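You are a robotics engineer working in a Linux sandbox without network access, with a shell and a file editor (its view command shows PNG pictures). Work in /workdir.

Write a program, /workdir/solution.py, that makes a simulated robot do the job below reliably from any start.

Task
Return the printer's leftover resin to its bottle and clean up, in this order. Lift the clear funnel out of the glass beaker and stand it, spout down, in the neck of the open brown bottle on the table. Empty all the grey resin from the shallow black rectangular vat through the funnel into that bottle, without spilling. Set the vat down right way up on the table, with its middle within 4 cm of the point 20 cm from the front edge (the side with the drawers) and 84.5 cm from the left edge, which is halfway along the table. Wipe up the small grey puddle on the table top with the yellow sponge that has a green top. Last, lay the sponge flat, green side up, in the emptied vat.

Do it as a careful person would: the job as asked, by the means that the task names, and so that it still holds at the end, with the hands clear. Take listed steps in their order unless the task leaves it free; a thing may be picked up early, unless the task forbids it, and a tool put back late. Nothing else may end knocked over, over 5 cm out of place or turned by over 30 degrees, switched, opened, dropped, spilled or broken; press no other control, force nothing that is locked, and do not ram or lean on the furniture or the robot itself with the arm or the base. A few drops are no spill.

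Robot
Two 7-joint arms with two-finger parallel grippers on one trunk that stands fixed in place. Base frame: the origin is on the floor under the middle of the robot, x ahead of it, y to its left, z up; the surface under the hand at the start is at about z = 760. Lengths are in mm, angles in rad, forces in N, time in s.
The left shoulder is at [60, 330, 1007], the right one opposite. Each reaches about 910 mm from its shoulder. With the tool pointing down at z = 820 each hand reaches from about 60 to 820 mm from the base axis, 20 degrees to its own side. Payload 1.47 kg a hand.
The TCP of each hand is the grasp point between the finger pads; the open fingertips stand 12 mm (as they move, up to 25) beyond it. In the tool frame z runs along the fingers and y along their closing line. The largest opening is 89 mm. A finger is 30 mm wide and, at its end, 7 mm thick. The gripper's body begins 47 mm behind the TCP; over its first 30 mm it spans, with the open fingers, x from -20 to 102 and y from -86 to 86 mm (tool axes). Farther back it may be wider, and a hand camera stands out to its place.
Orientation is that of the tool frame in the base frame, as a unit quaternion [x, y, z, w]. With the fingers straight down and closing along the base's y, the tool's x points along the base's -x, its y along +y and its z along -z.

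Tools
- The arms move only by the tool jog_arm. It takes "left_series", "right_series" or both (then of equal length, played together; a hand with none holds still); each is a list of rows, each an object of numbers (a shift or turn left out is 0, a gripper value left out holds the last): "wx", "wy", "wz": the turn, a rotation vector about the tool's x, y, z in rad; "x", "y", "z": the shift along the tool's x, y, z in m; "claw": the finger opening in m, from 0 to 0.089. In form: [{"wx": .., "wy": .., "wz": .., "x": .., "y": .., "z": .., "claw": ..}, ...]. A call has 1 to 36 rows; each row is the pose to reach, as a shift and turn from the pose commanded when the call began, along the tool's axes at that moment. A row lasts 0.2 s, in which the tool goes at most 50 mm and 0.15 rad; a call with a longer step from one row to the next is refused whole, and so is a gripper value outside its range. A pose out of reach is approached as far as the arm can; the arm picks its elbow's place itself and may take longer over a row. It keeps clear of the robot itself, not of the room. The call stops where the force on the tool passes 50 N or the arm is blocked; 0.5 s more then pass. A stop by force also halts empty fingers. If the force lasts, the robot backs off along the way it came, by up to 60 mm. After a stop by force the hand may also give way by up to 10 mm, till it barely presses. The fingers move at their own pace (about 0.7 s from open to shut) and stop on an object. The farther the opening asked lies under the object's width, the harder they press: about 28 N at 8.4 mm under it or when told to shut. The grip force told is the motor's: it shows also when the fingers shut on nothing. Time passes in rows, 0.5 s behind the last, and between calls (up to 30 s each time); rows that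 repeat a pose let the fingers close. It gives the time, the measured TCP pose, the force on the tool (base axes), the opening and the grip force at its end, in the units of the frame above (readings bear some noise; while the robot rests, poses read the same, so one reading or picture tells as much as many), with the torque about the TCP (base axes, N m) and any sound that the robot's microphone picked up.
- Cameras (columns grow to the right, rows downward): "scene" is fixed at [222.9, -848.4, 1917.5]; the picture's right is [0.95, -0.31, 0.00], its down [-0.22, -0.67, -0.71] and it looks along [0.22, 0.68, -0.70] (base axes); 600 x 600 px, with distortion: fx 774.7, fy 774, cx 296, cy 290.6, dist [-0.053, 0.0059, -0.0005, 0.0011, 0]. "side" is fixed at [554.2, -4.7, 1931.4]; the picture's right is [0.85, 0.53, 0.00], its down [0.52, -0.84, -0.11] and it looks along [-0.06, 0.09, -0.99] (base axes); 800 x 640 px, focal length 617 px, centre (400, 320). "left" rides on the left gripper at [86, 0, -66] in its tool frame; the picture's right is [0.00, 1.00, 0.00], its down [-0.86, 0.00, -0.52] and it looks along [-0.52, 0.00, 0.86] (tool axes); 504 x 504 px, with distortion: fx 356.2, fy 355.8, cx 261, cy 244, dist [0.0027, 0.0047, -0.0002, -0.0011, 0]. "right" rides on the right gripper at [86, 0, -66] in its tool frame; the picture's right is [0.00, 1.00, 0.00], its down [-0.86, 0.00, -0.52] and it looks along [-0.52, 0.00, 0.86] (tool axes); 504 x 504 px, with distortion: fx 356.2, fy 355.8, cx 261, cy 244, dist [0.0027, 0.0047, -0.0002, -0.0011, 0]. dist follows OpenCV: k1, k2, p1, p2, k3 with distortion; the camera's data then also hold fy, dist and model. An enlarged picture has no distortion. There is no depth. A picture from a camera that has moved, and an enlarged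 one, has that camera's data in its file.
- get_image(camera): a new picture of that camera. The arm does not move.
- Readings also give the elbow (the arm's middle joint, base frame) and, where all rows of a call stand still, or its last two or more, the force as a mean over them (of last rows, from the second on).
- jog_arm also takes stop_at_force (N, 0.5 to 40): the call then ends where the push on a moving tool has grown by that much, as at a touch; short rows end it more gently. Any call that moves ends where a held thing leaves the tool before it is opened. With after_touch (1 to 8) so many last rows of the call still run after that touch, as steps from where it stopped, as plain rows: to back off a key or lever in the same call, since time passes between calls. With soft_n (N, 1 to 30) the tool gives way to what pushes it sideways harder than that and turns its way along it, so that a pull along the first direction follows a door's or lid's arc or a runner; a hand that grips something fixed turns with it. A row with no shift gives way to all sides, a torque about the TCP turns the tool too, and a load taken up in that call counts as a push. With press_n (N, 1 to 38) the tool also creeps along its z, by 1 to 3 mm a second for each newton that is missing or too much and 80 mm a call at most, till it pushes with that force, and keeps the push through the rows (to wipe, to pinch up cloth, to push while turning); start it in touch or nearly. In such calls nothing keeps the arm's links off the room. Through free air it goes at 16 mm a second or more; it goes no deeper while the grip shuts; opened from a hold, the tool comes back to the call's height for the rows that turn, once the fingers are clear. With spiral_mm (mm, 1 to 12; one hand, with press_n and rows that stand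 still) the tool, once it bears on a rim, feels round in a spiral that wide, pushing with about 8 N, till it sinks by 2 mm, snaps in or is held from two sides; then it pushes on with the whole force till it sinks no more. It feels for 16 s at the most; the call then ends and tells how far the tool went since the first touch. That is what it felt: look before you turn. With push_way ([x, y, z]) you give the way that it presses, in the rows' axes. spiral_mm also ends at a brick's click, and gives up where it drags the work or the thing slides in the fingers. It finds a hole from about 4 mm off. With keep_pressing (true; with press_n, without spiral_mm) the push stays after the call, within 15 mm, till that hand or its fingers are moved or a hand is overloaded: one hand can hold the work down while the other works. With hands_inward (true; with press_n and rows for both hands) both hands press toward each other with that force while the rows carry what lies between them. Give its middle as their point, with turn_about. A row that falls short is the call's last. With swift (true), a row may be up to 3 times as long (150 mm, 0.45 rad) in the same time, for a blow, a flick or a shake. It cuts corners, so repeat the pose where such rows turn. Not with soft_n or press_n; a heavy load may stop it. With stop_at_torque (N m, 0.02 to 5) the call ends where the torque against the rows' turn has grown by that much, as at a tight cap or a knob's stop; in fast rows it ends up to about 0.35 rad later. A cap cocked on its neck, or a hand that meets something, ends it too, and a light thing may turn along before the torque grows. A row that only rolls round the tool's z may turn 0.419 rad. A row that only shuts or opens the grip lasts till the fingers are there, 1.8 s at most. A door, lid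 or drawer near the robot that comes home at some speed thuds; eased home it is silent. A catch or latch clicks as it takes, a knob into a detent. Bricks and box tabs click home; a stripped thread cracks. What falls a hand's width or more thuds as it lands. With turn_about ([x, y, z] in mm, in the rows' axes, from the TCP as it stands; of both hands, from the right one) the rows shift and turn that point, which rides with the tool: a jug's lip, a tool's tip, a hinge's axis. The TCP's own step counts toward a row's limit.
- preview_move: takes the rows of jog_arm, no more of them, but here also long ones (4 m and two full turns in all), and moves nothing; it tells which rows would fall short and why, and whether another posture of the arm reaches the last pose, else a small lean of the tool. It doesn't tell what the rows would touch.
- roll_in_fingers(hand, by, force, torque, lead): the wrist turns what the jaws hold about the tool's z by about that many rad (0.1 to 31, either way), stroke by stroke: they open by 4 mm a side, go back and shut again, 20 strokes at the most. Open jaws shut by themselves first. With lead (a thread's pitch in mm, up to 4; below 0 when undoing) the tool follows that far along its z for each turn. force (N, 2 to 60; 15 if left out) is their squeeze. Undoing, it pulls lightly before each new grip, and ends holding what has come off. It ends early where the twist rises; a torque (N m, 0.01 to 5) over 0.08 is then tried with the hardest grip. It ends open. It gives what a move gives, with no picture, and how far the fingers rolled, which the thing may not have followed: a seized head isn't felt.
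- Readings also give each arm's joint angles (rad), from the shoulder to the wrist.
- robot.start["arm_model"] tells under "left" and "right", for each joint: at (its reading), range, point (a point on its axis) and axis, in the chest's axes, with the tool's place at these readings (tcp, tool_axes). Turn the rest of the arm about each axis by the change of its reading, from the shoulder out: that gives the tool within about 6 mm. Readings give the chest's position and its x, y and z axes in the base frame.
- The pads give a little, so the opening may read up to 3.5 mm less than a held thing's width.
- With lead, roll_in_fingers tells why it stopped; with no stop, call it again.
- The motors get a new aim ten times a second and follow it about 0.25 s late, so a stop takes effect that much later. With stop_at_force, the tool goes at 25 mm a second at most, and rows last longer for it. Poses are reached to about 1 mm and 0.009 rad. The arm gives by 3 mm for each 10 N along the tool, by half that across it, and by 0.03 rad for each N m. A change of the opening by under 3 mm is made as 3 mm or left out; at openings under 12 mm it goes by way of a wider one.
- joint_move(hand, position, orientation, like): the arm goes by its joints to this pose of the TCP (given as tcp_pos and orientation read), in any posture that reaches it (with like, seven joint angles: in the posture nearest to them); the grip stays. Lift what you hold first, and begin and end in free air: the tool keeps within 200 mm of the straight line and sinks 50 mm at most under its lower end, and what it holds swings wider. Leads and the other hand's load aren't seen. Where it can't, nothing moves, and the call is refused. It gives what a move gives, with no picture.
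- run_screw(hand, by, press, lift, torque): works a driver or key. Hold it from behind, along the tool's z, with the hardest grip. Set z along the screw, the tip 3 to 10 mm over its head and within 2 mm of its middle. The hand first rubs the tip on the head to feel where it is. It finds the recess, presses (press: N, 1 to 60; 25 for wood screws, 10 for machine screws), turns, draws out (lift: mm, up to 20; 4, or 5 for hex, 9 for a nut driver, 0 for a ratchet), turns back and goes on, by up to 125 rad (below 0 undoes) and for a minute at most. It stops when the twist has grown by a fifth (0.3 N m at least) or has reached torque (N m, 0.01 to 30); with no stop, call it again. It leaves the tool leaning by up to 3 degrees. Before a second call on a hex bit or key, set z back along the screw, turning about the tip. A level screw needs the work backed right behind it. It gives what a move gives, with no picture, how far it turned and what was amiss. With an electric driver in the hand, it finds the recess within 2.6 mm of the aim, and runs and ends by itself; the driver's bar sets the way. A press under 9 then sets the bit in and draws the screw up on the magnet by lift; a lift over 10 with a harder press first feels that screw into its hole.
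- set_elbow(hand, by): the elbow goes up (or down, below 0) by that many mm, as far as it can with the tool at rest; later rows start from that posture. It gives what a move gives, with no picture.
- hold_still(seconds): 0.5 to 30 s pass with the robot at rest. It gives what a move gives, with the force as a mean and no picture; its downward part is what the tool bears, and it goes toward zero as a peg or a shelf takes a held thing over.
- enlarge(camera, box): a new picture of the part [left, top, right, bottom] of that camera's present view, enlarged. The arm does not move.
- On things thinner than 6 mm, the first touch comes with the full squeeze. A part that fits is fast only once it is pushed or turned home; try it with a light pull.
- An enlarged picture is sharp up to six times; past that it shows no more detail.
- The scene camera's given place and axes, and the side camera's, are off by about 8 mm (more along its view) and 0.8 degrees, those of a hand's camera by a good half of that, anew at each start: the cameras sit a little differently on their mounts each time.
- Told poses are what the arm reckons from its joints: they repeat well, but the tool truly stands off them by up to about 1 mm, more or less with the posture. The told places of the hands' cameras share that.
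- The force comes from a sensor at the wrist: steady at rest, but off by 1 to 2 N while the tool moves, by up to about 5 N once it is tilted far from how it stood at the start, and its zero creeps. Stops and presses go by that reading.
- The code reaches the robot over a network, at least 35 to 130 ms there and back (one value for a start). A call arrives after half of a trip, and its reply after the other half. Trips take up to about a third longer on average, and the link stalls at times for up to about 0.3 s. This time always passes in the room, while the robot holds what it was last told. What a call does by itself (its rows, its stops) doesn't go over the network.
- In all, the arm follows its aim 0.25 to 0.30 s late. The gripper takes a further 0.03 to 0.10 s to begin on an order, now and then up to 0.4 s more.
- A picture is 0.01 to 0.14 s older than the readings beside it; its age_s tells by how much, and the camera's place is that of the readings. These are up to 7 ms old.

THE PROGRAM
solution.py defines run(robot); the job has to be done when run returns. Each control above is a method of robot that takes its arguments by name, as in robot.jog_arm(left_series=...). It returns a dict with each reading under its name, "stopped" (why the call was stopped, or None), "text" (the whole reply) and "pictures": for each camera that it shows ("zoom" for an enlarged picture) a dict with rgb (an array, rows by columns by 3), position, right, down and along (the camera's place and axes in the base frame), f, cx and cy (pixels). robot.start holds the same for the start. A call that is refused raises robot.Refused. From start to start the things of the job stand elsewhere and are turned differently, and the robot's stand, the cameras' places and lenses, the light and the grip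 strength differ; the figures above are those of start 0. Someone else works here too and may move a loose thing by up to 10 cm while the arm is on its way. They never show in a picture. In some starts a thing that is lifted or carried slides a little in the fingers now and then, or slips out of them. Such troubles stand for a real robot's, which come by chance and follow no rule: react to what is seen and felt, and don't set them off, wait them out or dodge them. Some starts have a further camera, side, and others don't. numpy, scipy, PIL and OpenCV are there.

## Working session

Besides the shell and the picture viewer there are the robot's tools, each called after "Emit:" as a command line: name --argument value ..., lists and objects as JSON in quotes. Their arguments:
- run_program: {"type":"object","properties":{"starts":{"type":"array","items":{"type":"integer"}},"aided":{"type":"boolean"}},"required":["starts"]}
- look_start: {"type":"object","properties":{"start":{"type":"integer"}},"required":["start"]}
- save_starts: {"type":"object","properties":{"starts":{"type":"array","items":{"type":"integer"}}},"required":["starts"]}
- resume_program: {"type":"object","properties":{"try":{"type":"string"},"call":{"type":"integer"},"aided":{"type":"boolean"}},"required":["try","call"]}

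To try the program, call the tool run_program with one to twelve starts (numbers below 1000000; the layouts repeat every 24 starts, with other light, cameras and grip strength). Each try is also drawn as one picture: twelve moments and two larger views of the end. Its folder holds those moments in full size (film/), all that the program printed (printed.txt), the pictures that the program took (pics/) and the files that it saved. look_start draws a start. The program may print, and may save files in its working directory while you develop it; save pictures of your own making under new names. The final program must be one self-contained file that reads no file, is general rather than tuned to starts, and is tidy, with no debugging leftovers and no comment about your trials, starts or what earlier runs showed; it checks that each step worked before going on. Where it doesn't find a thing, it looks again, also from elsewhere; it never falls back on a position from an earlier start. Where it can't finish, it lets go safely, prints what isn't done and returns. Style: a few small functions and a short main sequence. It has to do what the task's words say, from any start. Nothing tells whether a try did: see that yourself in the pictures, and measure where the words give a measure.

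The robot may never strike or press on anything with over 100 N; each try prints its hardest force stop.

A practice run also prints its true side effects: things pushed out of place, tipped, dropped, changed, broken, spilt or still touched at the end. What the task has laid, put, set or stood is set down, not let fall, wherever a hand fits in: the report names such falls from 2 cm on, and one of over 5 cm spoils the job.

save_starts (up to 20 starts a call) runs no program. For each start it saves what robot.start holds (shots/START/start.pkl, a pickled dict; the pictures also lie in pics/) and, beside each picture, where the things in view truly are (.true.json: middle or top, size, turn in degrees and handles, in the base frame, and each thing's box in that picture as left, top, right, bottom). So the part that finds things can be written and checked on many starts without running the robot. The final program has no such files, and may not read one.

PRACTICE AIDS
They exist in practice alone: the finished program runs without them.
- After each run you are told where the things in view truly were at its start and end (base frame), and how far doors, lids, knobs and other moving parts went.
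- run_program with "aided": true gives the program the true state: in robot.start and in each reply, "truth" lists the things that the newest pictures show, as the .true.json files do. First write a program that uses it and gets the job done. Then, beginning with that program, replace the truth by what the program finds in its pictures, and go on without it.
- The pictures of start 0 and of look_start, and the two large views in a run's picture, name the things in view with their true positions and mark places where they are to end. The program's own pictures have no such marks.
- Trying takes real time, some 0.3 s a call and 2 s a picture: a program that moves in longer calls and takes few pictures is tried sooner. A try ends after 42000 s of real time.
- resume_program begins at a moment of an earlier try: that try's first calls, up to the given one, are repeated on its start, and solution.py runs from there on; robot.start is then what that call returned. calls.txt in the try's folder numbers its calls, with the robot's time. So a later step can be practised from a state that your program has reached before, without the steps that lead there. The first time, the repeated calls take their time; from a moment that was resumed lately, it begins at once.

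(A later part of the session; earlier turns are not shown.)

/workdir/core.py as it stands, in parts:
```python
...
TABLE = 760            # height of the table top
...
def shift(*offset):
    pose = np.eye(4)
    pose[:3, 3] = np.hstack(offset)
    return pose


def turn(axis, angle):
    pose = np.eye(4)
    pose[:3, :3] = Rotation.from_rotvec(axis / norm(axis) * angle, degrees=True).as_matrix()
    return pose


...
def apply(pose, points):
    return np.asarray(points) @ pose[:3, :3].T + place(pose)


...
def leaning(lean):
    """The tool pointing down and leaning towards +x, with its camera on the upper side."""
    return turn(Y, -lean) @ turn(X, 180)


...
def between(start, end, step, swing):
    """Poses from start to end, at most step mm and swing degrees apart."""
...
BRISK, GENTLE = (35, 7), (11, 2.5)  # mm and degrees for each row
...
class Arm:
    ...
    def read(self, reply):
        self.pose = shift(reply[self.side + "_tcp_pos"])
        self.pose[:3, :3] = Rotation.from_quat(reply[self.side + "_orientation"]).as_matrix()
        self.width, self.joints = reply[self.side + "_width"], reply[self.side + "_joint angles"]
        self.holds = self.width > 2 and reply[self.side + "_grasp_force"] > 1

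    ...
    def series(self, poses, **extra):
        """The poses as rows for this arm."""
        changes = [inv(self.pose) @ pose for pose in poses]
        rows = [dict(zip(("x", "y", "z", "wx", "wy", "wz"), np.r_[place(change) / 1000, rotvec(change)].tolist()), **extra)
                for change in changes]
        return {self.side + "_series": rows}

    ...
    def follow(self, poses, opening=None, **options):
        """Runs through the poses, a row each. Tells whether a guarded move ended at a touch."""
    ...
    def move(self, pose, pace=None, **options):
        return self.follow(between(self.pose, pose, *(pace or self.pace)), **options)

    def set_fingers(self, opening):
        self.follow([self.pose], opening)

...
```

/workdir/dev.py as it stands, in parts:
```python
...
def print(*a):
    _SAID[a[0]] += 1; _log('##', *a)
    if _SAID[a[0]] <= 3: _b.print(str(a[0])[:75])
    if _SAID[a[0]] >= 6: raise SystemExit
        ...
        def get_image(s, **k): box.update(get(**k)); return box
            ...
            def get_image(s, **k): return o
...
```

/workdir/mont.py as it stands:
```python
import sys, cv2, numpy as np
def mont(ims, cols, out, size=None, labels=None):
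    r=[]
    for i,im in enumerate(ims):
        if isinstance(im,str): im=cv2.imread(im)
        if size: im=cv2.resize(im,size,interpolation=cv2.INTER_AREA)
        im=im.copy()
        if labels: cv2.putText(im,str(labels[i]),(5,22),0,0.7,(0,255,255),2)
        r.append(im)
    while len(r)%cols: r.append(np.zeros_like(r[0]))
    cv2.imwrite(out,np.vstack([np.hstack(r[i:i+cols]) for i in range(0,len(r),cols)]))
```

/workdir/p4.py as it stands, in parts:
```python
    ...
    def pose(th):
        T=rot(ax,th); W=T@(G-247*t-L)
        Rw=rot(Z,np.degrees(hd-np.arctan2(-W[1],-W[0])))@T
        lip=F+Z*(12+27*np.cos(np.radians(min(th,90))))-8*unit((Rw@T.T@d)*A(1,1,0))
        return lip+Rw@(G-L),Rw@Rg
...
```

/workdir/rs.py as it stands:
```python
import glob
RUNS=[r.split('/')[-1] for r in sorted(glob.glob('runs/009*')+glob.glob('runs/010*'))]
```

```bash
cd /workdir && sed -n 400,800p core.py
```

```text
    return pose


def waiting_pose(arm, grip, rim):
    """The tool's pose with the vat level and the funnel in view beside it."""
    return pour_pose(arm, grip, rim, 0) @ inv(grip) @ shift(10, -65 * np.sign(grip[1, 3]), 0) @ grip


def funnel_grasps(job):
    """Pinch the side of the cone that is nearest to the shoulder."""
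    funnel = job.where("funnel")
    for arm, roll in zip(job.arms, (-90, 90)):
        grip = shift(-42 * X) @ leaning(31) @ turn(Z, roll) @ shift(-9 * Z)
        pose = funnel @ turn(Z, arm.bearing(place(funnel)) - heading(funnel[:3, 0]))
        cost = sum(effort(arm, each @ grip, job.lamp) for each in (pose, seat_pose(job, arm, grip)))
        yield cost + 3 * arm.handicap, arm, pose, grip


def vat_grasps(job):
    """Pinch the middle of a long wall, with the fingertips just above the resin."""
    rim = place(job.where("funnel"))
    for arm, yaw, side, lean in product(job.arms, (0, 180), (1, -1), (30, 40, 50)):
        grip = shift(0, 50 * side, 9 + 15 * np.sin(np.radians(lean))) @ leaning(lean) @ shift(-24.5 * Z)
        pose = job.where("vat") @ turn(Z, yaw)
        folded = arm.slack(pose @ grip @ shift(-70 * Z)) > 280
        pouring = [waiting_pose(arm, grip, rim)] + [pour_pose(arm, grip, rim, tilt) for tilt in range(0, 91, 15)]
        stretch = np.interp(min(arm.slack(each, folded) for each in pouring[1:]), (-150, 0, 50), (350, 200, 0))
        cost = effort(arm, pose @ grip, job.posts()) + stretch + crowding(pouring, job.lamp)
        yield cost + arm.handicap, arm, pose, grip


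def sponge_grasps(job):
    """Squeeze the sponge across its width, with the fingertips well above its underside."""
    for arm, yaw, lean, along in product(job.arms, (0, 180), (0, 20, 35, 45, -20), (0, -20, 20)):
        grip = shift(along, 0, 15 + 15 * np.sin(np.radians(abs(lean)))) @ leaning(lean) @ shift(-25 * Z)
        pose = job.where("sponge") @ turn(Z, yaw)
        yield effort(arm, pose @ grip, job.posts()) + 2 * abs(along), arm, pose, grip


# The grasps to choose from, where to look from first, the openings to come in with, to hold
# and to let go, the force that tells that it stands, and the pace at which it is carried.
Handling = namedtuple("Handling", "grasps lookout opening hold release touch pace")
HANDLING = {
    "funnel": Handling(funnel_grasps, (0, 0, 130), 32, 0, 26, 2.5, (15, 5)),
    "vat": Handling(vat_grasps, (-100, 0, 130), 32, 0, 28, 5, GENTLE),
    "sponge": Handling(sponge_grasps, (0, 0, 130), 78, 34, 75, 2.5, BRISK),
}
# For each arm, the tool's places and leans from which the table is surveyed.
VANTAGES = ([((500, 170, 1130), 48), ((330, 260, 1150), 40), ((330, 560, 1150), 35)],
            [((400, 10, 1130), 52), ((510, 90, 1110), 54), ((350, -170, 1120), 45)])
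VANTAGE_SHIFTS = [(0, 0, 0), (-20, 60, 0), (10, -40, 10), (-60, 10, 20)]


# ---------------------------------------------------------------- the workplace

class Job:
    """Where the things were last seen, what is held and what has been done."""

    def __init__(self, robot):
        self.robot, self.arms = robot, (Arm(robot, "left"), Arm(robot, "right"))
        self.shapes, self.at, self.lamp = dict(SHAPES), {}, find_lamp(robot.start["pictures"])
        self.held = self.arm = self.grip = self.origin = None
        self.surveys, self.tried = 0, Counter()
        self.emptied = self.wiped = False

    def where(self, name):
        expect(name in self.at, f"the {name} has not been found")
        return self.at[name]

    def posts(self):
        tall = (("funnel", 44), ("beaker", 38))
        return self.lamp + [(place(self.at[name]), radius) for name, radius in tall if name in self.at]

    def use(self, arm):
        for other in self.arms:
            if other is not arm:
                other.park()
        self.arm = arm

    def survey(self):
        """Looks over the table with both hands, each time from other places, and notes what is there."""
        offset, views = np.array(VANTAGE_SHIFTS[self.surveys % len(VANTAGE_SHIFTS)]), []
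        self.surveys += 1
        for arm, vantages in zip(self.arms, VANTAGES):
            self.use(arm)
            for point, lean in vantages:
                arm.hover(arm.facing(point + offset, lean), opening=89)
                views.append(arm.look())
        corner, _ = fit(np.vstack(TABLE_EDGES), views, shift(230, 700, TABLE), (150, 200, 0, 0, 0, 10))
        if min(match_quality(each, views, corner, 5) for each in TABLE_EDGES) > 0.4:
            self.at.setdefault("goal", corner @ shift(GOAL))
        for name, shape in self.shapes.items():
            pose, quality = best(shape.outline, views, (
                fit(shape.outline, views, shift(550, 50, TABLE + height), (350, 400, *shape.freedom),
                    60000 + 600 * shape.freedom[3], blur=shape.blur) for height in shape.heights))
            if quality > shape.least:
                self.at[name] = pose

    def locate(self, name, view, guess=None, strictness=1):
        """Finds a thing again near its last place, and tells how far its outline has moved."""
        shape, last = self.shapes[name], self.where(name) if guess is None else guess
        height = min(shape.heights, key=lambda height: abs(TABLE + height - last[2, 3]))
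        level = shift(last[:2, 3], TABLE + height) @ turn(Z, heading(last[:3, 0]))
        pose, quality = fit(shape.outline, [view], level, (130, 130, *shape.freedom), 50000)
        expect(quality > strictness * shape.least, f"the {name} is not to be seen where it should be")
        self.at[name] = pose
        return norm(apply(pose, shape.outline[:, :3]) - apply(last, shape.outline[:, :3]), axis=1).mean()

    def approach(self, name, grip):
        """Brings the open fingers round a thing, looking on the way. False if it has moved meanwhile."""
        arm, handling = self.arm, HANDLING[name]
        arm.travel(shift(handling.lookout) @ self.at[name] @ grip @ shift(-70 * Z), opening=handling.opening)
        if self.locate(name, arm.look()) > 20:
            return False
        near = self.at[name] @ grip @ shift(-70 * Z)
        expect(not arm.move(near, stop_at_force=8), f"something is in the way to the {name}")
        if self.locate(name, arm.look()) > 12:
            return False
        if not arm.move(self.at[name] @ grip, (5, 2), stop_at_force=6):
            with suppress(Mishap):
                if self.locate(name, arm.look(), strictness=0.6) < 7:
                    return True
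        arm.move(near, GENTLE)
        self.locate(name, arm.look())
        return False

    def take(self, name):
        """Grips a thing, unless it is held already."""
        if self.held != name:
            handling = HANDLING[name]
            for _ in range(4):
                index, (_, arm, self.at[name], self.grip) = min(
                    enumerate(handling.grasps(self)), key=lambda grasp: grasp[1][0] + 30 * self.tried[name, grasp[0]])
                self.tried[name, index] += 1
                self.use(arm)
                if self.approach(name, self.grip):
                    break
            else:
                raise Mishap(f"the fingers don't get round the {name}")
            self.held, self.origin = name, self.at.pop(name)
            arm.pace = handling.pace
            arm.set_fingers(handling.hold)
        expect(self.arm.holds, f"the {name} is not in the fingers")
        return self.arm

    def lower(self, pose):
        """Lowers the held thing to a pose by touch, and tells how far above that it came to stand."""
        arm, target = self.arm, pose @ self.grip
        arm.travel(shift(70 * Z) @ target)
        if not arm.move(shift(18 * Z) @ target, (5, 2), stop_at_force=5):
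            arm.move(shift(-15 * Z) @ target, (1.2, 1), stop_at_force=HANDLING[self.held].touch)
        return arm.pose[2, 3] - target[2, 3]

    def release(self):
        """Opens the fingers and draws them out; round the sponge they open wide once above the vat's rim."""
        arm, handling = self.arm, HANDLING[self.held]
        arm.set_fingers(handling.release)
        self.held, arm.pace = None, BRISK
        arm.move(arm.pose @ shift(-12 * Z), (4, 1))
        arm.set_fingers(handling.release + 14)
        arm.move(arm.pose @ shift(-60 * Z), GENTLE)

    def put(self, pose):
        """Sets the held thing down and looks where it has ended."""
        name = self.held
        height = self.lower(pose)
        expect(self.arm.holds, f"the {name} has left the fingers")
        expect(-12 < height < 17, f"the {name} doesn't come to stand where it should")
        self.release()
        self.locate(name, self.arm.look(), pose, strictness=0.8)

    def look_past_sponge(self, point, aside):
        """A view from above a point of the table, without what the held sponge hides."""
        self.arm.hover(self.arm.facing(point, 10) @ shift(*aside, -380))
        view = self.arm.look()
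        view.hide(self.arm.pose @ inv(self.grip), list(product((-50, 50), (-35, 35), (-3, 35))))
        return view

    def vat_place(self):
        goal = self.where("goal")
        return goal @ turn(Z, self.arm.bearing(place(goal)) / 2)

    def let_go(self):
        """Puts down whatever is held in a free place, and takes the hands away."""
        if self.held:
            if self.arm.holds and self.held == "sponge":
                self.arm.park()
            if self.arm.holds:
                self.lower(self.vat_place() if self.held == "vat" else self.origin)
            self.release()
        self.use(None)


# ---------------------------------------------------------------- the steps

def stand_funnel(job):
    arm = job.take("funnel")
    job.at.setdefault("beaker", job.origin @ shift(-19 * Z))
    arm.move(shift(175 * Z) @ arm.pose)
    for _ in range(4):
        arm.travel(shift(70 * Z) @ seat_pose(job, arm, job.grip) @ job.grip)
        view, assumed = arm.look(), arm.pose @ inv(job.grip)
        funnel, quality = max((fit(FUNNEL_WITH_SPOUT, [view], assumed, spread, pivot=arm.pose, coarse=2)
                               for spread in ((8, 4, 8, 4, 6, 4), (14, 5, 16, 15, 15, 15))), key=lambda match: match[1])
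        expect(arm.holds and quality > 0.33, "the funnel is not straight in the fingers")
        job.locate("bottle", view)
        job.grip = inv(funnel) @ arm.pose
        if norm((apply(funnel, -86 * Z) - place(job.at["bottle"]))[:2]) < 4:
            job.put(seat_pose(job, arm, job.grip))
            return
    raise Mishap("the spout doesn't come over the neck")


def vat_slide(job, view):
    """How far the gripped wall has slid in the fingers, in the vat's frame; None if it can't be told."""
    side, assumed = np.sign(job.grip[1, 3]), job.arm.pose @ inv(job.grip)
    expect(job.arm.holds, "the vat has left the fingers")
    vat, quality = fit(wall_outline(side), [view], assumed, (15, 2, 15, 0, 7, 1), 120000, job.arm.pose, coarse=0.8)
    middle = np.array([0, 51 * side, 26])
    return apply(inv(assumed) @ vat, middle) - middle if quality > 0.4 else None


def check_vat_grip(job):
    view = job.arm.look()
    slide = vat_slide(job, view)
    expect(slide is not None and slide[2] > -6, "the vat has slid in the fingers")
    return view, slide


def bring_vat_to_funnel(job):
    """Carries the vat, by way of the free middle of the table, to where the funnel shows beside it."""
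    arm, grip = job.arm, job.grip
    arm.move(shift(20 * Z) @ arm.pose, (3, 1))
    arm.move(shift(100 * Z) @ arm.pose)
    check_vat_grip(job)
    level = pour_pose(arm, grip, place(job.where("funnel")), 0) @ inv(grip)
    arm.move(moved_to(level, np.r_[job.where("goal")[:2, 3], level[2, 3]]) @ grip)
    check_vat_grip(job)
    for _ in range(3):
        arm.move(waiting_pose(arm, grip, place(job.at["funnel"])))
        view, slide = check_vat_grip(job)
        if job.locate("funnel", view) < 15:
            return slide
    raise Mishap("the funnel doesn't stay in its place")


def drains(job):
    """Waits for the picture of the tipped vat's corner and the funnel to stop changing."""
    around = np.array(list(product(range(-24, 25, 2), range(-24, 25, 2), range(-20, 21, 4))))
    before = np.inf
    for _ in range(10):
        job.robot.hold_still(seconds=6)
        after = job.arm.look().sample(job.at["funnel"][None], around) @ BLUE
        if np.mean(np.abs(after - before) > 0.2) < 0.01:
            return True
        before = after
    return False


def empty_vat(job):
    arm = job.take("vat")
    slide = bring_vat_to_funnel(job)
    rim, tilt = place(job.at["funnel"]), 0

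    def tip(start, end, rows):
        arm.follow(pour_pose(arm, shift(-slide) @ job.grip, rim, angle) for angle in np.linspace(start, end, rows + 1)[1:])

    expect(arm.reaches([pour_pose(arm, job.grip, rim, angle) for angle in range(0, 91, 5)]), "this arm can't pour from here")
    arm.move(pour_pose(arm, shift(-slide) @ job.grip, rim, 0))
    try:
        for further, rows in ((15, 14), (30, 34), (45, 34), (65, 25), (88, 25)):
            tip(tilt, further, rows)
            tilt, seen = further, vat_slide(job, arm.look())
            slide = slide if seen is None else seen
        job.emptied = drains(job)
    finally:
        if job.emptied or arm.holds:
            tip(tilt, 0, 34)
    expect(job.emptied, "resin still runs from the vat")
    job.shapes["vat"] = job.shapes["vat"]._replace(outline=vat_outline(1))


def set_vat_down(job):
    job.take("vat")
    job.put(job.vat_place())


def wipe_puddle(job):
    puddle = job.where("puddle")
    arm = job.take("sponge")
    posts = job.posts() + [(apply(job.where("vat"), (x, 0, 27)), 60) for x in (-45, 45)]
    strokes = [shift(10 * np.sin(phase / 2), 50 * np.sin(phase), 0) for phase in np.linspace(0, 8 * np.pi, 89)[1:]]
    start = min((puddle @ turn(Z, yaw) for yaw in range(0, 360, 30)),
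                key=lambda pose: max(effort(arm, pose @ shift(y * Y) @ job.grip, posts) for y in (-55, 55)))
    expect(job.lower(start) < 25 and arm.holds, "the sponge doesn't come down on the puddle")
    touching = inv(start) @ arm.pose
    job.shapes.pop("puddle", None)
    arm.follow((start @ stroke @ touching for stroke in strokes), press_n=6, push_way=(-arm.pose[2, :3]).tolist())
    views = []
    for aside in ((-40, -130), (-100, 130), (-40, 130), (-100, -130)):
        views.append(job.look_past_sponge(place(puddle), aside))
        if grey_area(views, place(puddle)) < 60:
            job.wiped = True
            return
    job.put(start)  # the next wipe begins with a fresh grip


def lay_sponge(job):
    arm = job.take("sponge")
    job.locate("vat", job.look_past_sponge(place(job.where("vat")), (-45, 0)))
    expect(vat_stands(job), "the vat has left its place")
    job.put(min((job.at["vat"] @ turn(Z, yaw) @ shift(2 * Z) for yaw in (0, 180)),
                key=lambda pose: effort(arm, pose @ job.grip, job.posts())))
    job.locate("vat", arm.look())


def funnel_stands(job):
    funnel = job.at.get("funnel")
    return funnel is not None and funnel[2, 3] > TABLE + 200 and slant(funnel[:3, 2]) < 15


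def lies_at(job, name, other, tolerance):
    return name in job.at and other in job.at and norm(place(inv(job.at[other]) @ job.at[name])[:2] / tolerance) < 1


def vat_stands(job):
    return lies_at(job, "vat", "goal", 25)


STEPS = (
    ("stand the funnel in the bottle", stand_funnel, funnel_stands),
    ("empty the vat", empty_vat, lambda job: job.emptied),
    ("set the vat down in its place", set_vat_down, vat_stands),
    ("wipe up the puddle", wipe_puddle, lambda job: job.wiped),
    ("lay the sponge in the vat", lay_sponge, lambda job: lies_at(job, "sponge", "vat", (30, 16))),
)


def steps_left(job):
    return [(words, step) for words, step, done in STEPS if not done(job)]


def run(robot):
    job, lost = Job(robot), True
    for _ in range(22):
        try:
            if lost:
                job.let_go()
                job.survey()
                lost = False
            for _, step in steps_left(job)[:1]:
                step(job)
        except (Mishap, robot.Refused) as trouble:
            print(f"Looking again: {trouble}")
            lost = True
        if not lost and not steps_left(job):
            break
    with suppress(Mishap, robot.Refused):
        job.let_go()
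    left = "; ".join(words for words, _ in steps_left(job))
    print(f"Not done: {left}." if left else "Done.")
```

```bash
cd /workdir && cat plan3.py && cat dev.py && cat mk.sh && cat tools.py && ls
```

```text
import core
core.find_lamp=lambda p:[]
from core import *
from plan import job_of
for n in range(24):
    j=job_of(n); j.lamp=[(place(j.at['goal'])+(280,-230,448),185,-1)]
    j.at['beaker']=j.at['funnel']@shift(-19*Z); j.at['funnel']=shift(SEATED*Z)@j.at['bottle']
    j.at['vat']=shift(j.at['goal'][:3,3])
    out='%2d %s y%4.0f:'%(n,np.round(place(j.at['sponge'])[:2]),heading(j.at['sponge'][:3,0]))
    G=sorted(sponge_grasps(j),key=lambda g:g[0]); sel=G[:2]+[next(g for g in G if g[1] is not G[0][1])]
    for c,arm,pose,grip in sel:
        P=pose@grip; way=[P]+[shift(h*Z)@P@shift(-70*Z) for h in (0,65,130)]
        out+=' | %s c%3.0f L%3.0f a%3.0f tw%4.0f sl%3.0f gap%s'%(arm.side[0],c,np.degrees(np.arcsin(grip[0,2])),apply(grip,23*Z)[0],arm.twist(P),arm.slack(P),[int(min(clearance(w,*p) for w in way)) for p in j.posts()[1:]])
    print(out)


# ======================= development wrapper (not part of the final program)
import pickle as _pk, sys as _sys, time as _time, builtins as _b
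_LOG = open('log.txt', 'w')
def _log(*a): _b.print(*a, file=_LOG, flush=True)
_SAID = Counter()
def print(*a):
    _SAID[a[0]] += 1; _log('##', *a)
    if _SAID[a[0]] <= 3: _b.print(str(a[0])[:75])
    if _SAID[a[0]] >= 6: raise SystemExit
np.set_printoptions(precision=1, suppress=True, linewidth=200)
_TR, _N, _LAST = {}, [0], {}
_fit, _look, _run, _read, _follow = fit, Arm.look, run, Arm.read, Arm.follow
def _truth_of(name):
    t = _TR.get({'funnel': 'funnel', 'bottle': 'grey resin bottle', 'vat': 'resin vat', 'sponge': 'sponge'}.get(name))
    if not t: return None
    c = np.array(t['centre'])
    if name == 'funnel': return c - 4.5 * turn(Z, t['yaw'])[:3, 0] + 43 * Z
    return c + Z * {'bottle': 84, 'vat': -13.2, 'sponge': -16}[name]
def fit(outline, views, guess, spread, *a, **k):
    P, q = _fit(outline, views, guess, spread, *a, **k)
    f = _sys._getframe(1); who = f.f_code.co_name
    if who == '<genexpr>':
        f = f.f_back
        if f.f_code.co_name == 'best': f = f.f_back
        who = f.f_code.co_name
    name = f.f_locals.get('name') or {'stand_funnel': 'funnel', 'vat_slide': 'vat'}.get(who)
    if outline is FINGERS: _log('    cal', place(inv(P) @ guess), 'q%.2f' % q); return P, q
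    if len(outline) == 178: name = 'corner'; _log('    edges', [round(float(match_quality(e, views, P, 5)), 2) for e in TABLE_EDGES])
    t = _truth_of(name)
    _log('    fit', who, name, np.round(place(P)), 'yaw%.0f tilt%.0f q%.2f' % (heading(P[:3, 0]), slant(P[:3, 2]), q), 'd', np.round(place(inv(guess) @ P)) if who in ('locate', 'vat_slide', 'stand_funnel') else '', '' if t is None else 'ERR %s' % np.round(place(P) - t))
    return P, q
def _lookd(self):
    get = self.robot.get_image; box = {}
    class R:
        def get_image(s, **k): box.update(get(**k)); return box
    robot, self.robot = self.robot, R()
    try:
        o = R().get_image(camera=self.side)
        class R2:
            def get_image(s, **k): return o
        self.robot = R2()
        t = {a['name']: a for a in o.get('truth', [])}; _TR.update(t); _N[0] += 1
        who = _sys._getframe(1).f_code.co_name
        _log('look', _N[0], who, ' '.join('%s%s t%s' % (k[:3], np.array(t[k]['centre']).astype(int), t[k].get('tilt')) for k in ('funnel', 'resin vat', 'grey resin bottle', 'sponge') if k in t and norm(np.array(t[k]['centre']) - _LAST.get(k, 0)) > 2.5))
        _LAST.update({k: np.array(v['centre']) for k, v in t.items() if 'centre' in v})
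        v = _look(self)
    finally: self.robot = robot
    _pk.dump(dict(pic=o['pictures'][self.side], truth=t, pose=self.pose, side=self.side, width=self.width, cal=self.camera_error), open('d%02d_%s.pkl' % (_N[0], who), 'wb'))
    return v
Arm.look = _lookd
def _readd(self, r):
    _read(self, r); s = self.side
    extra = [l[:110] for l in r.get('text', '').split('\n') if not l.startswith(('left_', 'right_', 'chest', 'time')) and 'joints allow' not in l and l.strip()] if r.get('time') else ''
    _log('  %s %s %s w%s g%s F%s q%s %s' % (s[0], r.get('time'), np.round(place(self.pose)).astype(int), self.width, r[s + '_grasp_force'], np.array(r[s + '_ft_force']), np.round(self.joints, 1), extra or ''))
Arm.read = _readd
_grey = grey_area
def grey_area(*a): g = _grey(*a); _log('    grey', g); return g
def run(robot):
    _TR.update({a['name']: a for a in robot.start.get('truth', [])})
    _run(robot)
cat /workdir/core.py /workdir/dev.py > /workdir/solution.py
import pickle, json, glob, numpy as np, cv2
from base import *
from mont import mont
def start(s): return pickle.load(open(f'shots/{s}/start.pkl','rb'))
def truth(s):
    T={}
    for f in glob.glob(f'shots/{s}/pics/*.true.json'):
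        for t in json.load(open(f))['things']: T[t['name']]=t
    return T
def projd(c,P):
    d=np.atleast_2d(P)-c['position']; z=d@c['along']; x=d@c['right']/z; y=d@c['down']/z
    if 'dist' in c:
        k1,k2,p1,p2,k3=c['dist']; r=x*x+y*y; g=1+k1*r+k2*r*r+k3*r**3
        x,y=x*g+2*p1*x*y+p2*(r+2*x*x),y*g+p1*(r+2*y*y)+2*p2*x*y
    return np.c_[c['cx']+c['f']*x,c['cy']+c.get('fy',c['f'])*y]
def ray(c,u,v):
    K=np.array([[c['f'],0,c['cx']],[0,c.get('fy',c['f']),c['cy']],[0,0,1]])
    x,y=cv2.undistortPoints(np.array([[[u,v]]],float),K,np.array(c.get('dist',np.zeros(5)),float))[0,0]
    return c['along']+x*c['right']+y*c['down']
def onz(c,u,v,z):
    d=ray(c,u,v); return c['position']+d*(z-c['position'][2])/d[2]
def ld(run,pat):
    return [(f,pickle.load(open(f,'rb'))) for f in sorted(glob.glob(f'runs/{run}/d*{pat}*.pkl'))]
def sheet(run,pats,out='v/a.png',cols=6,sz=320):
    L=[x for p in pats for x in ld(run,p)]
    mont([d['pic']['rgb'][...,::-1] for f,d in L],cols,out,(sz,sz),[f.split('/')[-1][1:-4] for f,d in L])
aided.py
base.py
cal.pkl
cal2.py
cal3.py
core.py
core_016.py
core_018.py
core_019.py
core_020.py
core_024.py
dev.py
dump.py
dv.py
g.py
lamp.py
lamp2.py
lamp3.py
lg.py
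m1.py
mk.sh
mont.py
o0.txt
o1.txt
p1.py
p2.py
p3.py
p4.py
p5.py
pics
plan.py
plan2.py
plan3.py
pp.py
r1.txt
reach.py
reg.py
rs.py
runs
sh.py
shots
slips.py
solution.py
start0
t1.py
t10.py
t2.py
t3.py
t4.py
t5.py
t6.py
t7.py
t8.py
t9.py
tf.py
tools.py
ts.py
ts2.py
v
van.py
van2.py
vis.py
vt.py
x1.py
x2.py
```

```bash
cd /workdir && python plan3.py 2>&1 | tail -60; cat pp.py
```

```text
 0 [381. 175.] y-124: | r c  1 L  0 a  0 tw  -2 sl125 gap[224, 50] | r c 21 L 20 a -1 tw  -2 sl215 gap[243, 88] | l c 41 L  0 a  0 tw  82 sl366 gap[224, 50]
 1 [684. 201.] y-114: | r c 58 L 45 a -1 tw  26 sl 55 gap[52, 84] | l c 59 L 20 a -1 tw  78 sl101 gap[77, 67] | l c 59 L 20 a -1 tw  78 sl101 gap[77, 67]
 2 [520. 180.] y 180: | l c161 L 45 a-21 tw  20 sl409 gap[105, 17] | r c176 L 45 a-21 tw -50 sl152 gap[105, 17] | r c176 L 45 a-21 tw -50 sl152 gap[105, 17]
 3 [451. 141.] y 172: | l c214 L 45 a-21 tw  19 sl456 gap[118, 9] | r c235 L 45 a-21 tw -62 sl189 gap[118, 9] | r c235 L 45 a-21 tw -62 sl189 gap[118, 9]
 4 [431. 306.] y  90: | r c132 L 45 a-21 tw  32 sl146 gap[138, 24] | l c138 L 35 a-21 tw -92 sl322 gap[197, 28] | l c138 L 35 a-21 tw -92 sl322 gap[197, 28]
 5 [405. 202.] y-179: | l c 31 L 20 a -1 tw  21 sl438 gap[189, 57] | l c 46 L 35 a -1 tw  22 sl483 gap[224, 89] | r c 49 L 20 a -1 tw -57 sl136 gap[189, 57]
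 6 [330. 272.] y -93: | r c 31 L 20 a -1 tw  21 sl147 gap[192, 58] | l c 41 L  0 a  0 tw -81 sl445 gap[197, 45] | l c 41 L  0 a  0 tw -81 sl445 gap[197, 45]
 7 [459.  30.] y  98: | l c 22 L  0 a  0 tw -45 sl224 gap[79, 135] | r c 28 L  0 a  0 tw  56 sl186 gap[79, 72] | r c 28 L  0 a  0 tw  56 sl186 gap[79, 72]
 8 [334. 210.] y  91: | r c 14 L  0 a  0 tw  28 sl118 gap[184, 44] | l c 33 L  0 a  0 tw -65 sl422 gap[184, 44] | l c 33 L  0 a  0 tw -65 sl422 gap[184, 44]
 9 [408. 303.] y 153: | l c 31 L 20 a -1 tw -23 sl456 gap[231, 51] | l c 47 L 35 a -1 tw -23 sl500 gap[266, 81] | r c1625 L 45 a 19 tw -88 sl-12 gap[270, 66]
10 [570. 130.] y 180: | l c162 L 45 a-21 tw  23 sl344 gap[118, 17] | r c173 L 45 a-21 tw -44 sl168 gap[118, 17] | r c173 L 45 a-21 tw -44 sl168 gap[118, 17]
11 [342. 198.] y 111: | l c 22 L  0 a  0 tw -44 sl410 gap[209, 104] | r c 24 L  0 a  0 tw  49 sl125 gap[209, 104] | r c 24 L  0 a  0 tw  49 sl125 gap[209, 104]
12 [424. 322.] y-117: | r c 38 L 35 a -1 tw   2 sl119 gap[222, 35] | r c 46 L 45 a -1 tw   2 sl141 gap[223, 37] | l c 70 L 35 a -1 tw  66 sl398 gap[222, 35]
13 [406. 213.] y 158: | l c 14 L  0 a  0 tw  -3 sl357 gap[329, 30] | l c 22 L 20 a -1 tw  -3 sl448 gap[368, 61] | r c 60 L 20 a -1 tw -80 sl 91 gap[368, 61]
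14 [618. 131.] y  94: | l c153 L 20 a -1 tw -67 sl162 gap[14, 28] | l c191 L 20 a-21 tw -69 sl167 gap[31, 13] | r c488 L 35 a-21 tw  57 sl 86 gap[-15, 104]
15 [319. 186.] y -98: | r c  9 L  0 a  0 tw  19 sl146 gap[118, 72] | r c 30 L 20 a -1 tw  19 sl231 gap[116, 92] | l c 34 L  0 a  0 tw -69 sl425 gap[118, 72]
16 [328. 227.] y-111: | r c  2 L  0 a  0 tw   4 sl105 gap[132, 55] | r c 22 L 20 a -1 tw   4 sl195 gap[136, 75] | l c 45 L  0 a  0 tw  90 sl434 gap[132, 55]
17 [556. 140.] y-177: | r c214 L-20 a-19 tw 140 sl 93 gap[36, 14] | l c223 L-20 a-19 tw-157 sl256 gap[36, 14] | l c223 L-20 a-19 tw-157 sl256 gap[36, 14]
18 [302. 246.] y 177: | l c  8 L  0 a  0 tw  17 sl464 gap[170, 41] | l c 29 L 20 a -1 tw  17 sl552 gap[210, 91] | r c 36 L  0 a  0 tw -70 sl 99 gap[170, 41]
19 [570.  80.] y 180: | l c165 L 45 a-21 tw  28 sl317 gap[118, 17] | r c171 L 45 a-21 tw -41 sl208 gap[118, 17] | r c171 L 45 a-21 tw -41 sl208 gap[118, 17]
20 [520.  80.] y 180: | l c166 L 45 a-21 tw  31 sl356 gap[83, 17] | r c173 L 45 a-21 tw -44 sl237 gap[83, 17] | r c173 L 45 a-21 tw -44 sl237 gap[83, 17]
21 [470. 130.] y 180: | l c165 L 45 a-21 tw  28 sl425 gap[103, 17] | r c177 L 45 a-21 tw -51 sl219 gap[103, 17] | r c177 L 45 a-21 tw -51 sl219 gap[103, 17]
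22 [340. 293.] y-158: | l c 35 L 20 a -1 tw  30 sl516 gap[207, 62] | r c 42 L 20 a -1 tw -45 sl103 gap[207, 62] | r c 42 L 20 a -1 tw -45 sl103 gap[207, 62]
23 [570. 198.] y 176: | l c259 L 35 a 19 tw  11 sl315 gap[18, 8] | l c267 L-20 a-19 tw-170 sl265 gap[42, 25] | r c282 L 35 a 19 tw -49 sl 67 gap[18, 8]
import sys,glob,cv2
from mont import mont
run,a,b=sys.argv[1],int(sys.argv[2]),int(sys.argv[3]); sz=int(sys.argv[4]) if len(sys.argv)>4 else 260
F=[f for f in sorted(glob.glob(f'runs/{run}/pics/*.png')) if not f.split('/')[-1].startswith('000')]
calls=[l.split() for l in open(f'runs/{run}/calls.txt') if 'get_image' in l]
L=[(f,c) for f,c in zip(F,calls) if a<=int(c[0])<=b]
mont([cv2.imread(f) for f,c in L],min(len(L),1600//sz),'v/a.png',(sz,sz),[f"c{c[0]} {f.split('/')[-1][:5]}" for f,c in L])
print(' '.join(f"{l.split()[0]}:{float(l.split()[1]):.0f}{l.split()[3][0:2]}" for l in open(f'runs/{run}/calls.txt') if l[0].isdigit() and a<=int(l.split()[0])<=b))
```

```bash
cd /workdir && python pp.py 024_start139 115 140 400; cat runs/024_start139/printed.txt | head; sed -n 118,140p runs/024_start139/calls.txt | cut -c1-220
```

```text
115:382ge 116:389jo 117:389ge 118:395jo 119:395ge 120:400jo 121:400ge 122:402jo 123:406jo 124:410jo 125:413jo 126:421jo 127:429jo 128:434jo 129:439jo 130:439ge 131:442jo 132:442ge 133:443jo 134:448jo 135:450jo 136:453jo 137:458jo 138:463jo 139:465jo 140:468jo
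Looking again: stopped in row 9 (left hand): the held thing left the tool; the commanded pose is now the measured one
Looking again: the left arm fell short
Looking again: the sponge has not been found
Looking again: the sponge has not been found
Looking again: the sponge has not been found
Looking again: the sponge has not been found
Looking again: the sponge has not been found
Looking again: the sponge has not been found
Looking again: the sponge has not been found
Looking again: the sponge has not been found
118 395.2 s jog_arm
119 395.3 s get_image
120 399.6 s jog_arm
121 399.7 s get_image
122 401.7 s jog_arm
123 406.5 s jog_arm
124 409.7 s jog_arm
125 413.0 s jog_arm
126 420.8 s jog_arm
127 428.6 s jog_arm
128 433.6 s jog_arm
129 439.0 s jog_arm
130 439.1 s get_image
131 442.1 s jog_arm
132 442.2 s get_image
133 443.2 s jog_arm
134 447.8 s jog_arm
135 450.2 s jog_arm
136 453.3 s jog_arm
137 457.9 s jog_arm
138 462.9 s jog_arm
139 465.3 s jog_arm
140 468.3 s jog_arm
```

View /workdir/v/a.png

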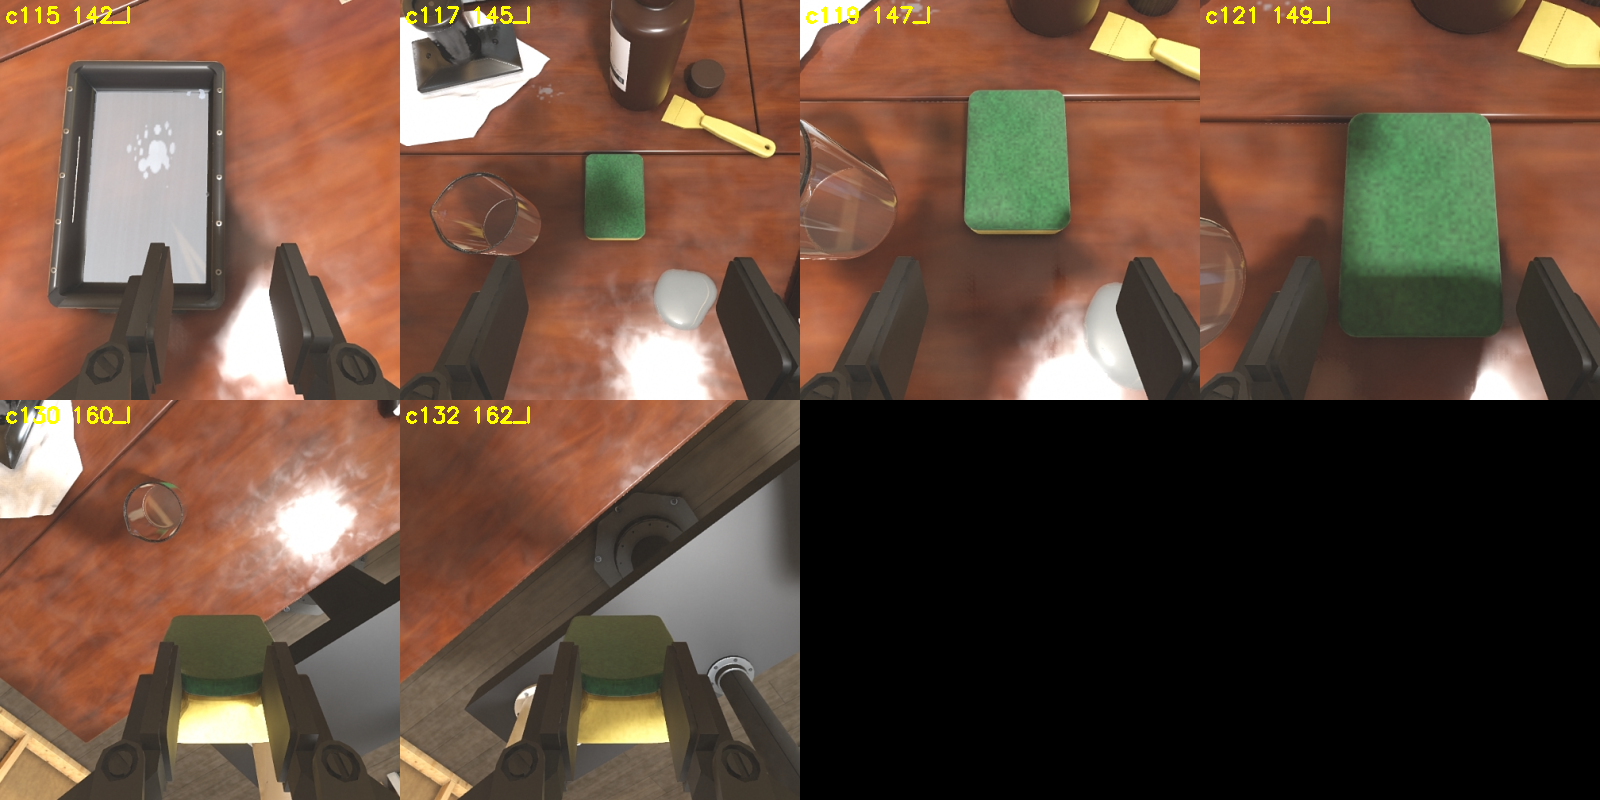

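```bash
cd /workdir && tail -60 x1.py; cat plan.py | head -40; python pp.py 024_start140 80 125 320
```

```text
def run(robot):
    arm = Arm(robot, "right"); np.set_printoptions(precision=1, suppress=True)
    print(place(arm.pose), arm.width)
    for w in (44, 38, 32, 26, 20):
        r = robot.jog_arm(**arm.series([arm.pose] * 3, claw=w / 1000)); arm.read(r)
        print(w, arm.width, r["right_grasp_force"], r["right_ft_force"], [(t["centre"], t.get("tilt")) for t in r.get("truth", []) if t["name"] == "sponge"])
        robot.get_image(camera="right"); robot.enlarge(camera="scene", box=[330, 250, 450, 370])
import sys
from core import *
from tools import start,truth
from vt import t_funnel,t_bottle,t_vat,t_sponge
class R:
    def __init__(s,n): s.start=start(n)
def job_of(n):
    T=truth(n); j=Job(R(n)); j.T=T
    j.at.update(funnel=t_funnel(T),bottle=t_bottle(T),vat=t_vat(T),sponge=t_sponge(T))
    j.at['goal']=shift(np.array(T['table top']['top'])+(-200,0,0)); return j
if __name__=='__main__':
  for n in range(24):
    j=job_of(n)
    c,arm,pose,grip=min(funnel_grasps(j),key=lambda g:g[0]); S=seat_pose(j,arm,grip); out='%2d F %s %3.0f y%3.0f g%3.0f'%(n,arm.side[0],c,heading(S[:3,0])-arm.bearing(place(S)),clearance(raised(S@grip),*j.shade()))
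    j.at['beaker']=j.at['funnel']@shift(-19*Z); j.at['funnel']=shift(SEATED*Z)@j.at['bottle']
    for tag in 'VG':
        c,arm,pose,grip=min(vat_grasps(j),key=lambda g:g[0]); P=pose@grip; rim=place(j.at['funnel'])
        sl=[min(arm.slack(pour_pose(arm,grip,rim,t),f) for t in range(0,91,15)) for f in (0,1)]
        out+=' | %s %s c%3.0f L%.0f sd%2d tw%3.0f sl%3.0f/%3.0f p%3.0f/%4.0f'%(tag,arm.side[0],c,slant(P[:3,2]),np.sign(grip[1,3]),arm.twist(P),arm.slack(P),arm.slack(P@shift(-70*Z)),*sl)
        out+=' g%3.0f'%min(clearance(p,*j.shade()) for p in [waiting_pose(arm,grip,rim),raised(P)]+[pour_pose(arm,grip,rim,t) for t in range(0,91,15)])
        j.arm=arm; j.at['vat']=j.vat_place()
    c,arm,pose,grip=min(sponge_grasps(j),key=lambda g:g[0]); P=pose@grip
    way=[P]+[shift(h*Z)@P@shift(-70*Z) for h in (0,65,130)]
    out+=' | S %s c%3.0f L%3.0f tw%4.0f sl%3.0f up%3.0f gaps %s'%(arm.side[0],c,np.degrees(np.arcsin(grip[0,2])),arm.twist(P),arm.slack(P),arm.slack(raised(P)),[int(min(clearance(w,*p) for w in way)) for p in j.posts()])
    print(out)
80:269jo 81:270jo 82:273jo 83:273ge 84:279jo 85:279ge 86:285jo 87:285ge 88:289jo 89:289ge 90:292jo 91:297jo 92:298jo 93:304jo 94:309jo 95:311jo 96:314jo 97:315jo 98:316jo 99:319jo 100:324jo 101:328jo 102:328ge 103:330jo 104:330ge 105:334jo 106:334ge 107:337jo 108:342jo 109:342ge 110:344jo 111:344ge 112:348jo 113:348ge 114:382jo 115:387jo 116:387ge 117:393jo 118:393ge 119:398jo 120:398ge 121:400jo 122:407jo 123:410jo 124:412jo 125:420jo
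```

View /workdir/v/a.png

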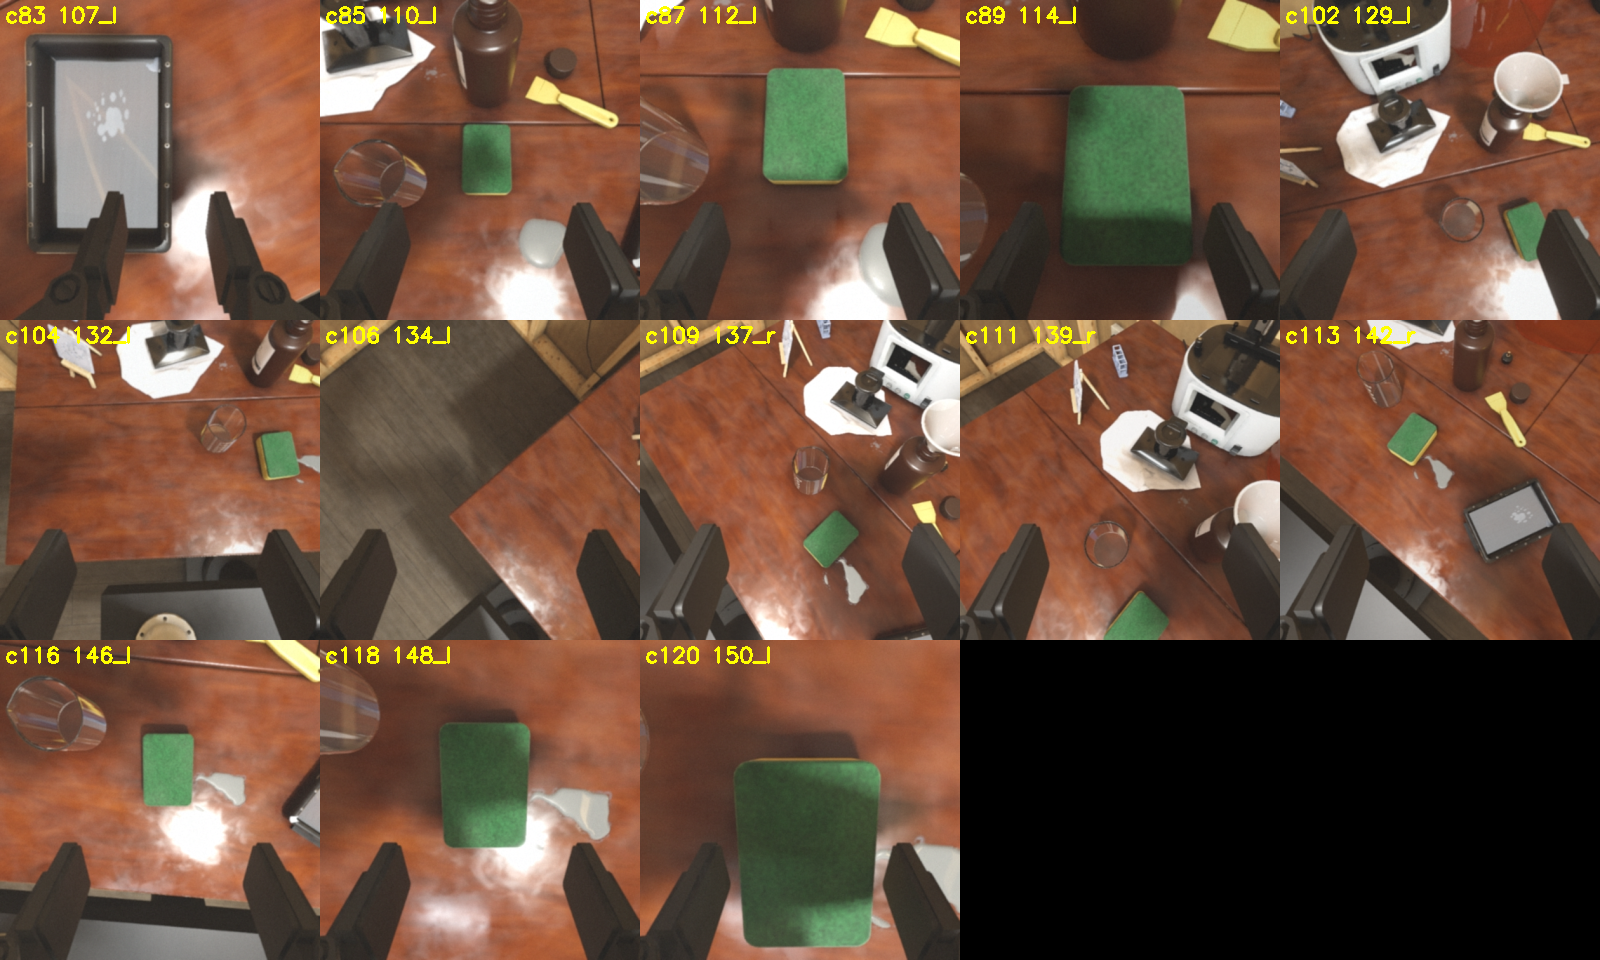

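```bash
cd /workdir && cat > x3.py <<'EOF'

def run(robot):
    np.set_printoptions(precision=1, suppress=True)
    arm = Arm(robot, "left"); P0 = arm.pose.copy()
    def truth():
        r = robot.get_image(camera="left")
        t = [t for t in r["truth"] if t["name"] == "sponge"][0]
        return np.array(t["centre"]), t.get("tilt"), t["yaw"]
    def rel():
        c, tilt, yaw = truth()
        return f"{apply(inv(arm.pose), c)} tilt {tilt}"
    def grip(along, lean, z=15, tip=-25): return shift(along, 0, z + 15 * np.sin(np.radians(abs(lean)))) @ leaning(lean) @ shift(tip * Z)
    for along, lean, z, hold in ((-20, 45, 15, 34), (-20, 45, 15, 44), (-20, 45, 8, 44), (-10, 45, 15, 44), (-10, 45, 15, 34)):
        c, tilt, yaw = truth()
        if tilt and tilt > 10: print("tipped"); return
        S = shift(c[0], c[1], TABLE) @ turn(Z, (yaw + 90) % 180 - 90)
        P = S @ grip(along, lean, z)
        arm.move(P, (5, 2), stop_at_force=6)
        out = f"a{along} L{lean} z{z} h{hold}: open {rel()}"
        r = robot.jog_arm(**arm.series([arm.pose] * 3, claw=hold / 1000)); arm.read(r)
        out += f" | shut w{arm.width} g{r['left_grasp_force']} {rel()}"
        P = arm.pose.copy()
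        arm.move(shift(-30, 0, 120) @ P); out += f" | up {rel()}"
        arm.follow([r for a, b in ((shift(-30, 0, 120), shift(-130, -60, 220)), (shift(-130, -60, 220), shift(40, 0, 80))) for r in between(a @ P, b @ P, *BRISK)])
        out += f" | moved {rel()}"
        t = arm.move(P, (3, 1), stop_at_force=5); out += f" | down {t} {arm.pose[2,3]-P[2,3]:.0f} {rel()}"
        print(out)
        arm.set_fingers(78)
EOF
cat core.py x3.py > solution.py
```

```text
(no output)
```

Emit:
resume_program --try "024_start140" --call 89 --aided true

```text
start 140: the program crashed; ended at 290 s after 1 calls; force stops 0; side effects: sponge was laid on the spill, not wiped over it; picture: runs/025_start140/film.png
truly, at the start (base frame, mm): funnel middle [490.0, 196.0, 831.0], turned -90.0 degrees; resin vat middle [468.0, -203.0, 773.0], turned 101.0 degrees; grey resin bottle middle [641.0, 80.0, 844.0], turned 162.0 degrees; table top top [633.0, -186.0, 760.0], turned -90.0 degrees; sponge middle [520.0, 80.0, 776.0]; vat top [468.0, -203.0, 764.0], turned 101.0 degrees
truly, at the end (base frame, mm): funnel middle [640.0, 76.0, 934.0], turned -100.0 degrees; resin bottle top [641.0, 80.0, 764.0], turned 162.0 degrees; resin vat middle [435.0, -185.0, 773.0], turned 153.0 degrees; grey resin bottle middle [641.0, 80.0, 844.0], turned 162.0 degrees; table top top [633.0, -186.0, 760.0], turned -90.0 degrees; sponge middle [520.0, 80.0, 776.0]; vat top [435.0, -185.0, 764.0], turned 153.0 degrees; lab beaker middle [489.0, 202.0, 807.0], turned -91.0 degrees; plastic scraper middle [612.0, -54.0, 765.0], turned -117.0 degrees; resin bottle cap middle [679.0, -39.0, 771.0], turned -90.0 degrees; notebook middle [565.0, -96.0, 642.0], turned 0.0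 degrees; plate thumb screw middle [741.0, 39.0, 768.0], turned -90.0 degrees; left table drawer middle [450.0, 316.0, 658.0], slid to 0.0 (shut 0.0, open 330.0); middle table drawer middle [450.0, -187.0, 658.0], slid to 0.0 (shut 0.0, open 330.0); build plate middle [719.0, 276.0, 804.0], turned -75.0 degrees; crumpled paper towel middle [692.0, 309.0, 765.0], its own corners [[686.0, 378.0, 764.0], [633.0, 301.0, 760.0], [713.0, 165.0, 766.0], [736.0, 317.0, 760.0]], 82% lying open
truly, parts that move: spray trigger turns from 0 (shut) to 26 (open) degrees: -0 at the start, -0 to -0 on the way, -0 at the end; right vat clamp turns from 0 (shut) to 90 (open) degrees: 0 at the start, 0 to 0 on the way, 0 at the end; left table drawer slides from 0 (shut) to 330 (open) mm: 0 at the start, 0 to 0 on the way, 0 at the end; easel back leg turns from 0 (shut) to 34 (open) degrees: -0 at the start, -0 to -0 on the way, -0 at the end; printer power switch slides from 0 (shut) to 9 (open) mm: -0 at the start, -0 to -0 on the way, -0 at the end; printer print button slides from 0 (shut) to 2 (open) mm: -0 at the start, -0 to -0 on the way, -0 at the end; printer clean button slides from 0 (shut) to 2 (open) mm: -0 at the start, -0 to -0 on the way, -0 at the end; middle table drawer slides from 0 (shut) to 330 (open) mm: 0 at the start, 0 to 0 on the way, 0 at the end
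Traceback (most recent call last):
  File "solution.py", line 774, in run
    c, tilt, yaw = truth()
                   ~~~~~^^
  File "solution.py", line 768, in truth
    return np.array(t["centre"]), t.get("tilt"), t["yaw"]
                                                 ~^^^^^^^
KeyError: 'yaw'
```

```bash
cd /workdir && python - <<'EOF'
from tools import *
print(truth(20)['sponge'])
print(truth(0)['sponge'])
EOF
grep -n "def t_sponge" -A6 vt.py; ls runs | tail -3
```

```text
{'name': 'sponge', 'centre': [520.0, 80.0, 776.0], 'corners': [[565.0, 50.0, 789.0], [565.0, 110.0, 763.0], [475.0, 110.0, 763.0], [475.0, 50.0, 763.0]], 'top_z': 792.0, 'box': [215, 209, 254, 263]}
{'name': 'sponge', 'centre': [381.0, 175.0, 776.0], 'corners': [[431.0, 195.0, 763.0], [381.0, 229.0, 777.0], [331.0, 155.0, 789.0], [381.0, 121.0, 777.0]], 'top_z': 792.0, 'box': [247, 123, 313, 187]}
31:def t_sponge(t):
32-    c = np.array(t['sponge']['corners']); e = max((c[1] - c[0], c[2] - c[1]), key=lambda v: norm(v[:2]))
33-    return shift(np.array(t['sponge']['centre']) - 16 * Z) @ turn(Z, heading(e))
34-def yawerr(A, B): return (heading(A[:3, 0]) - heading(B[:3, 0]) + 90) % 180 - 90
024_start142
024_start143
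025_start140
```

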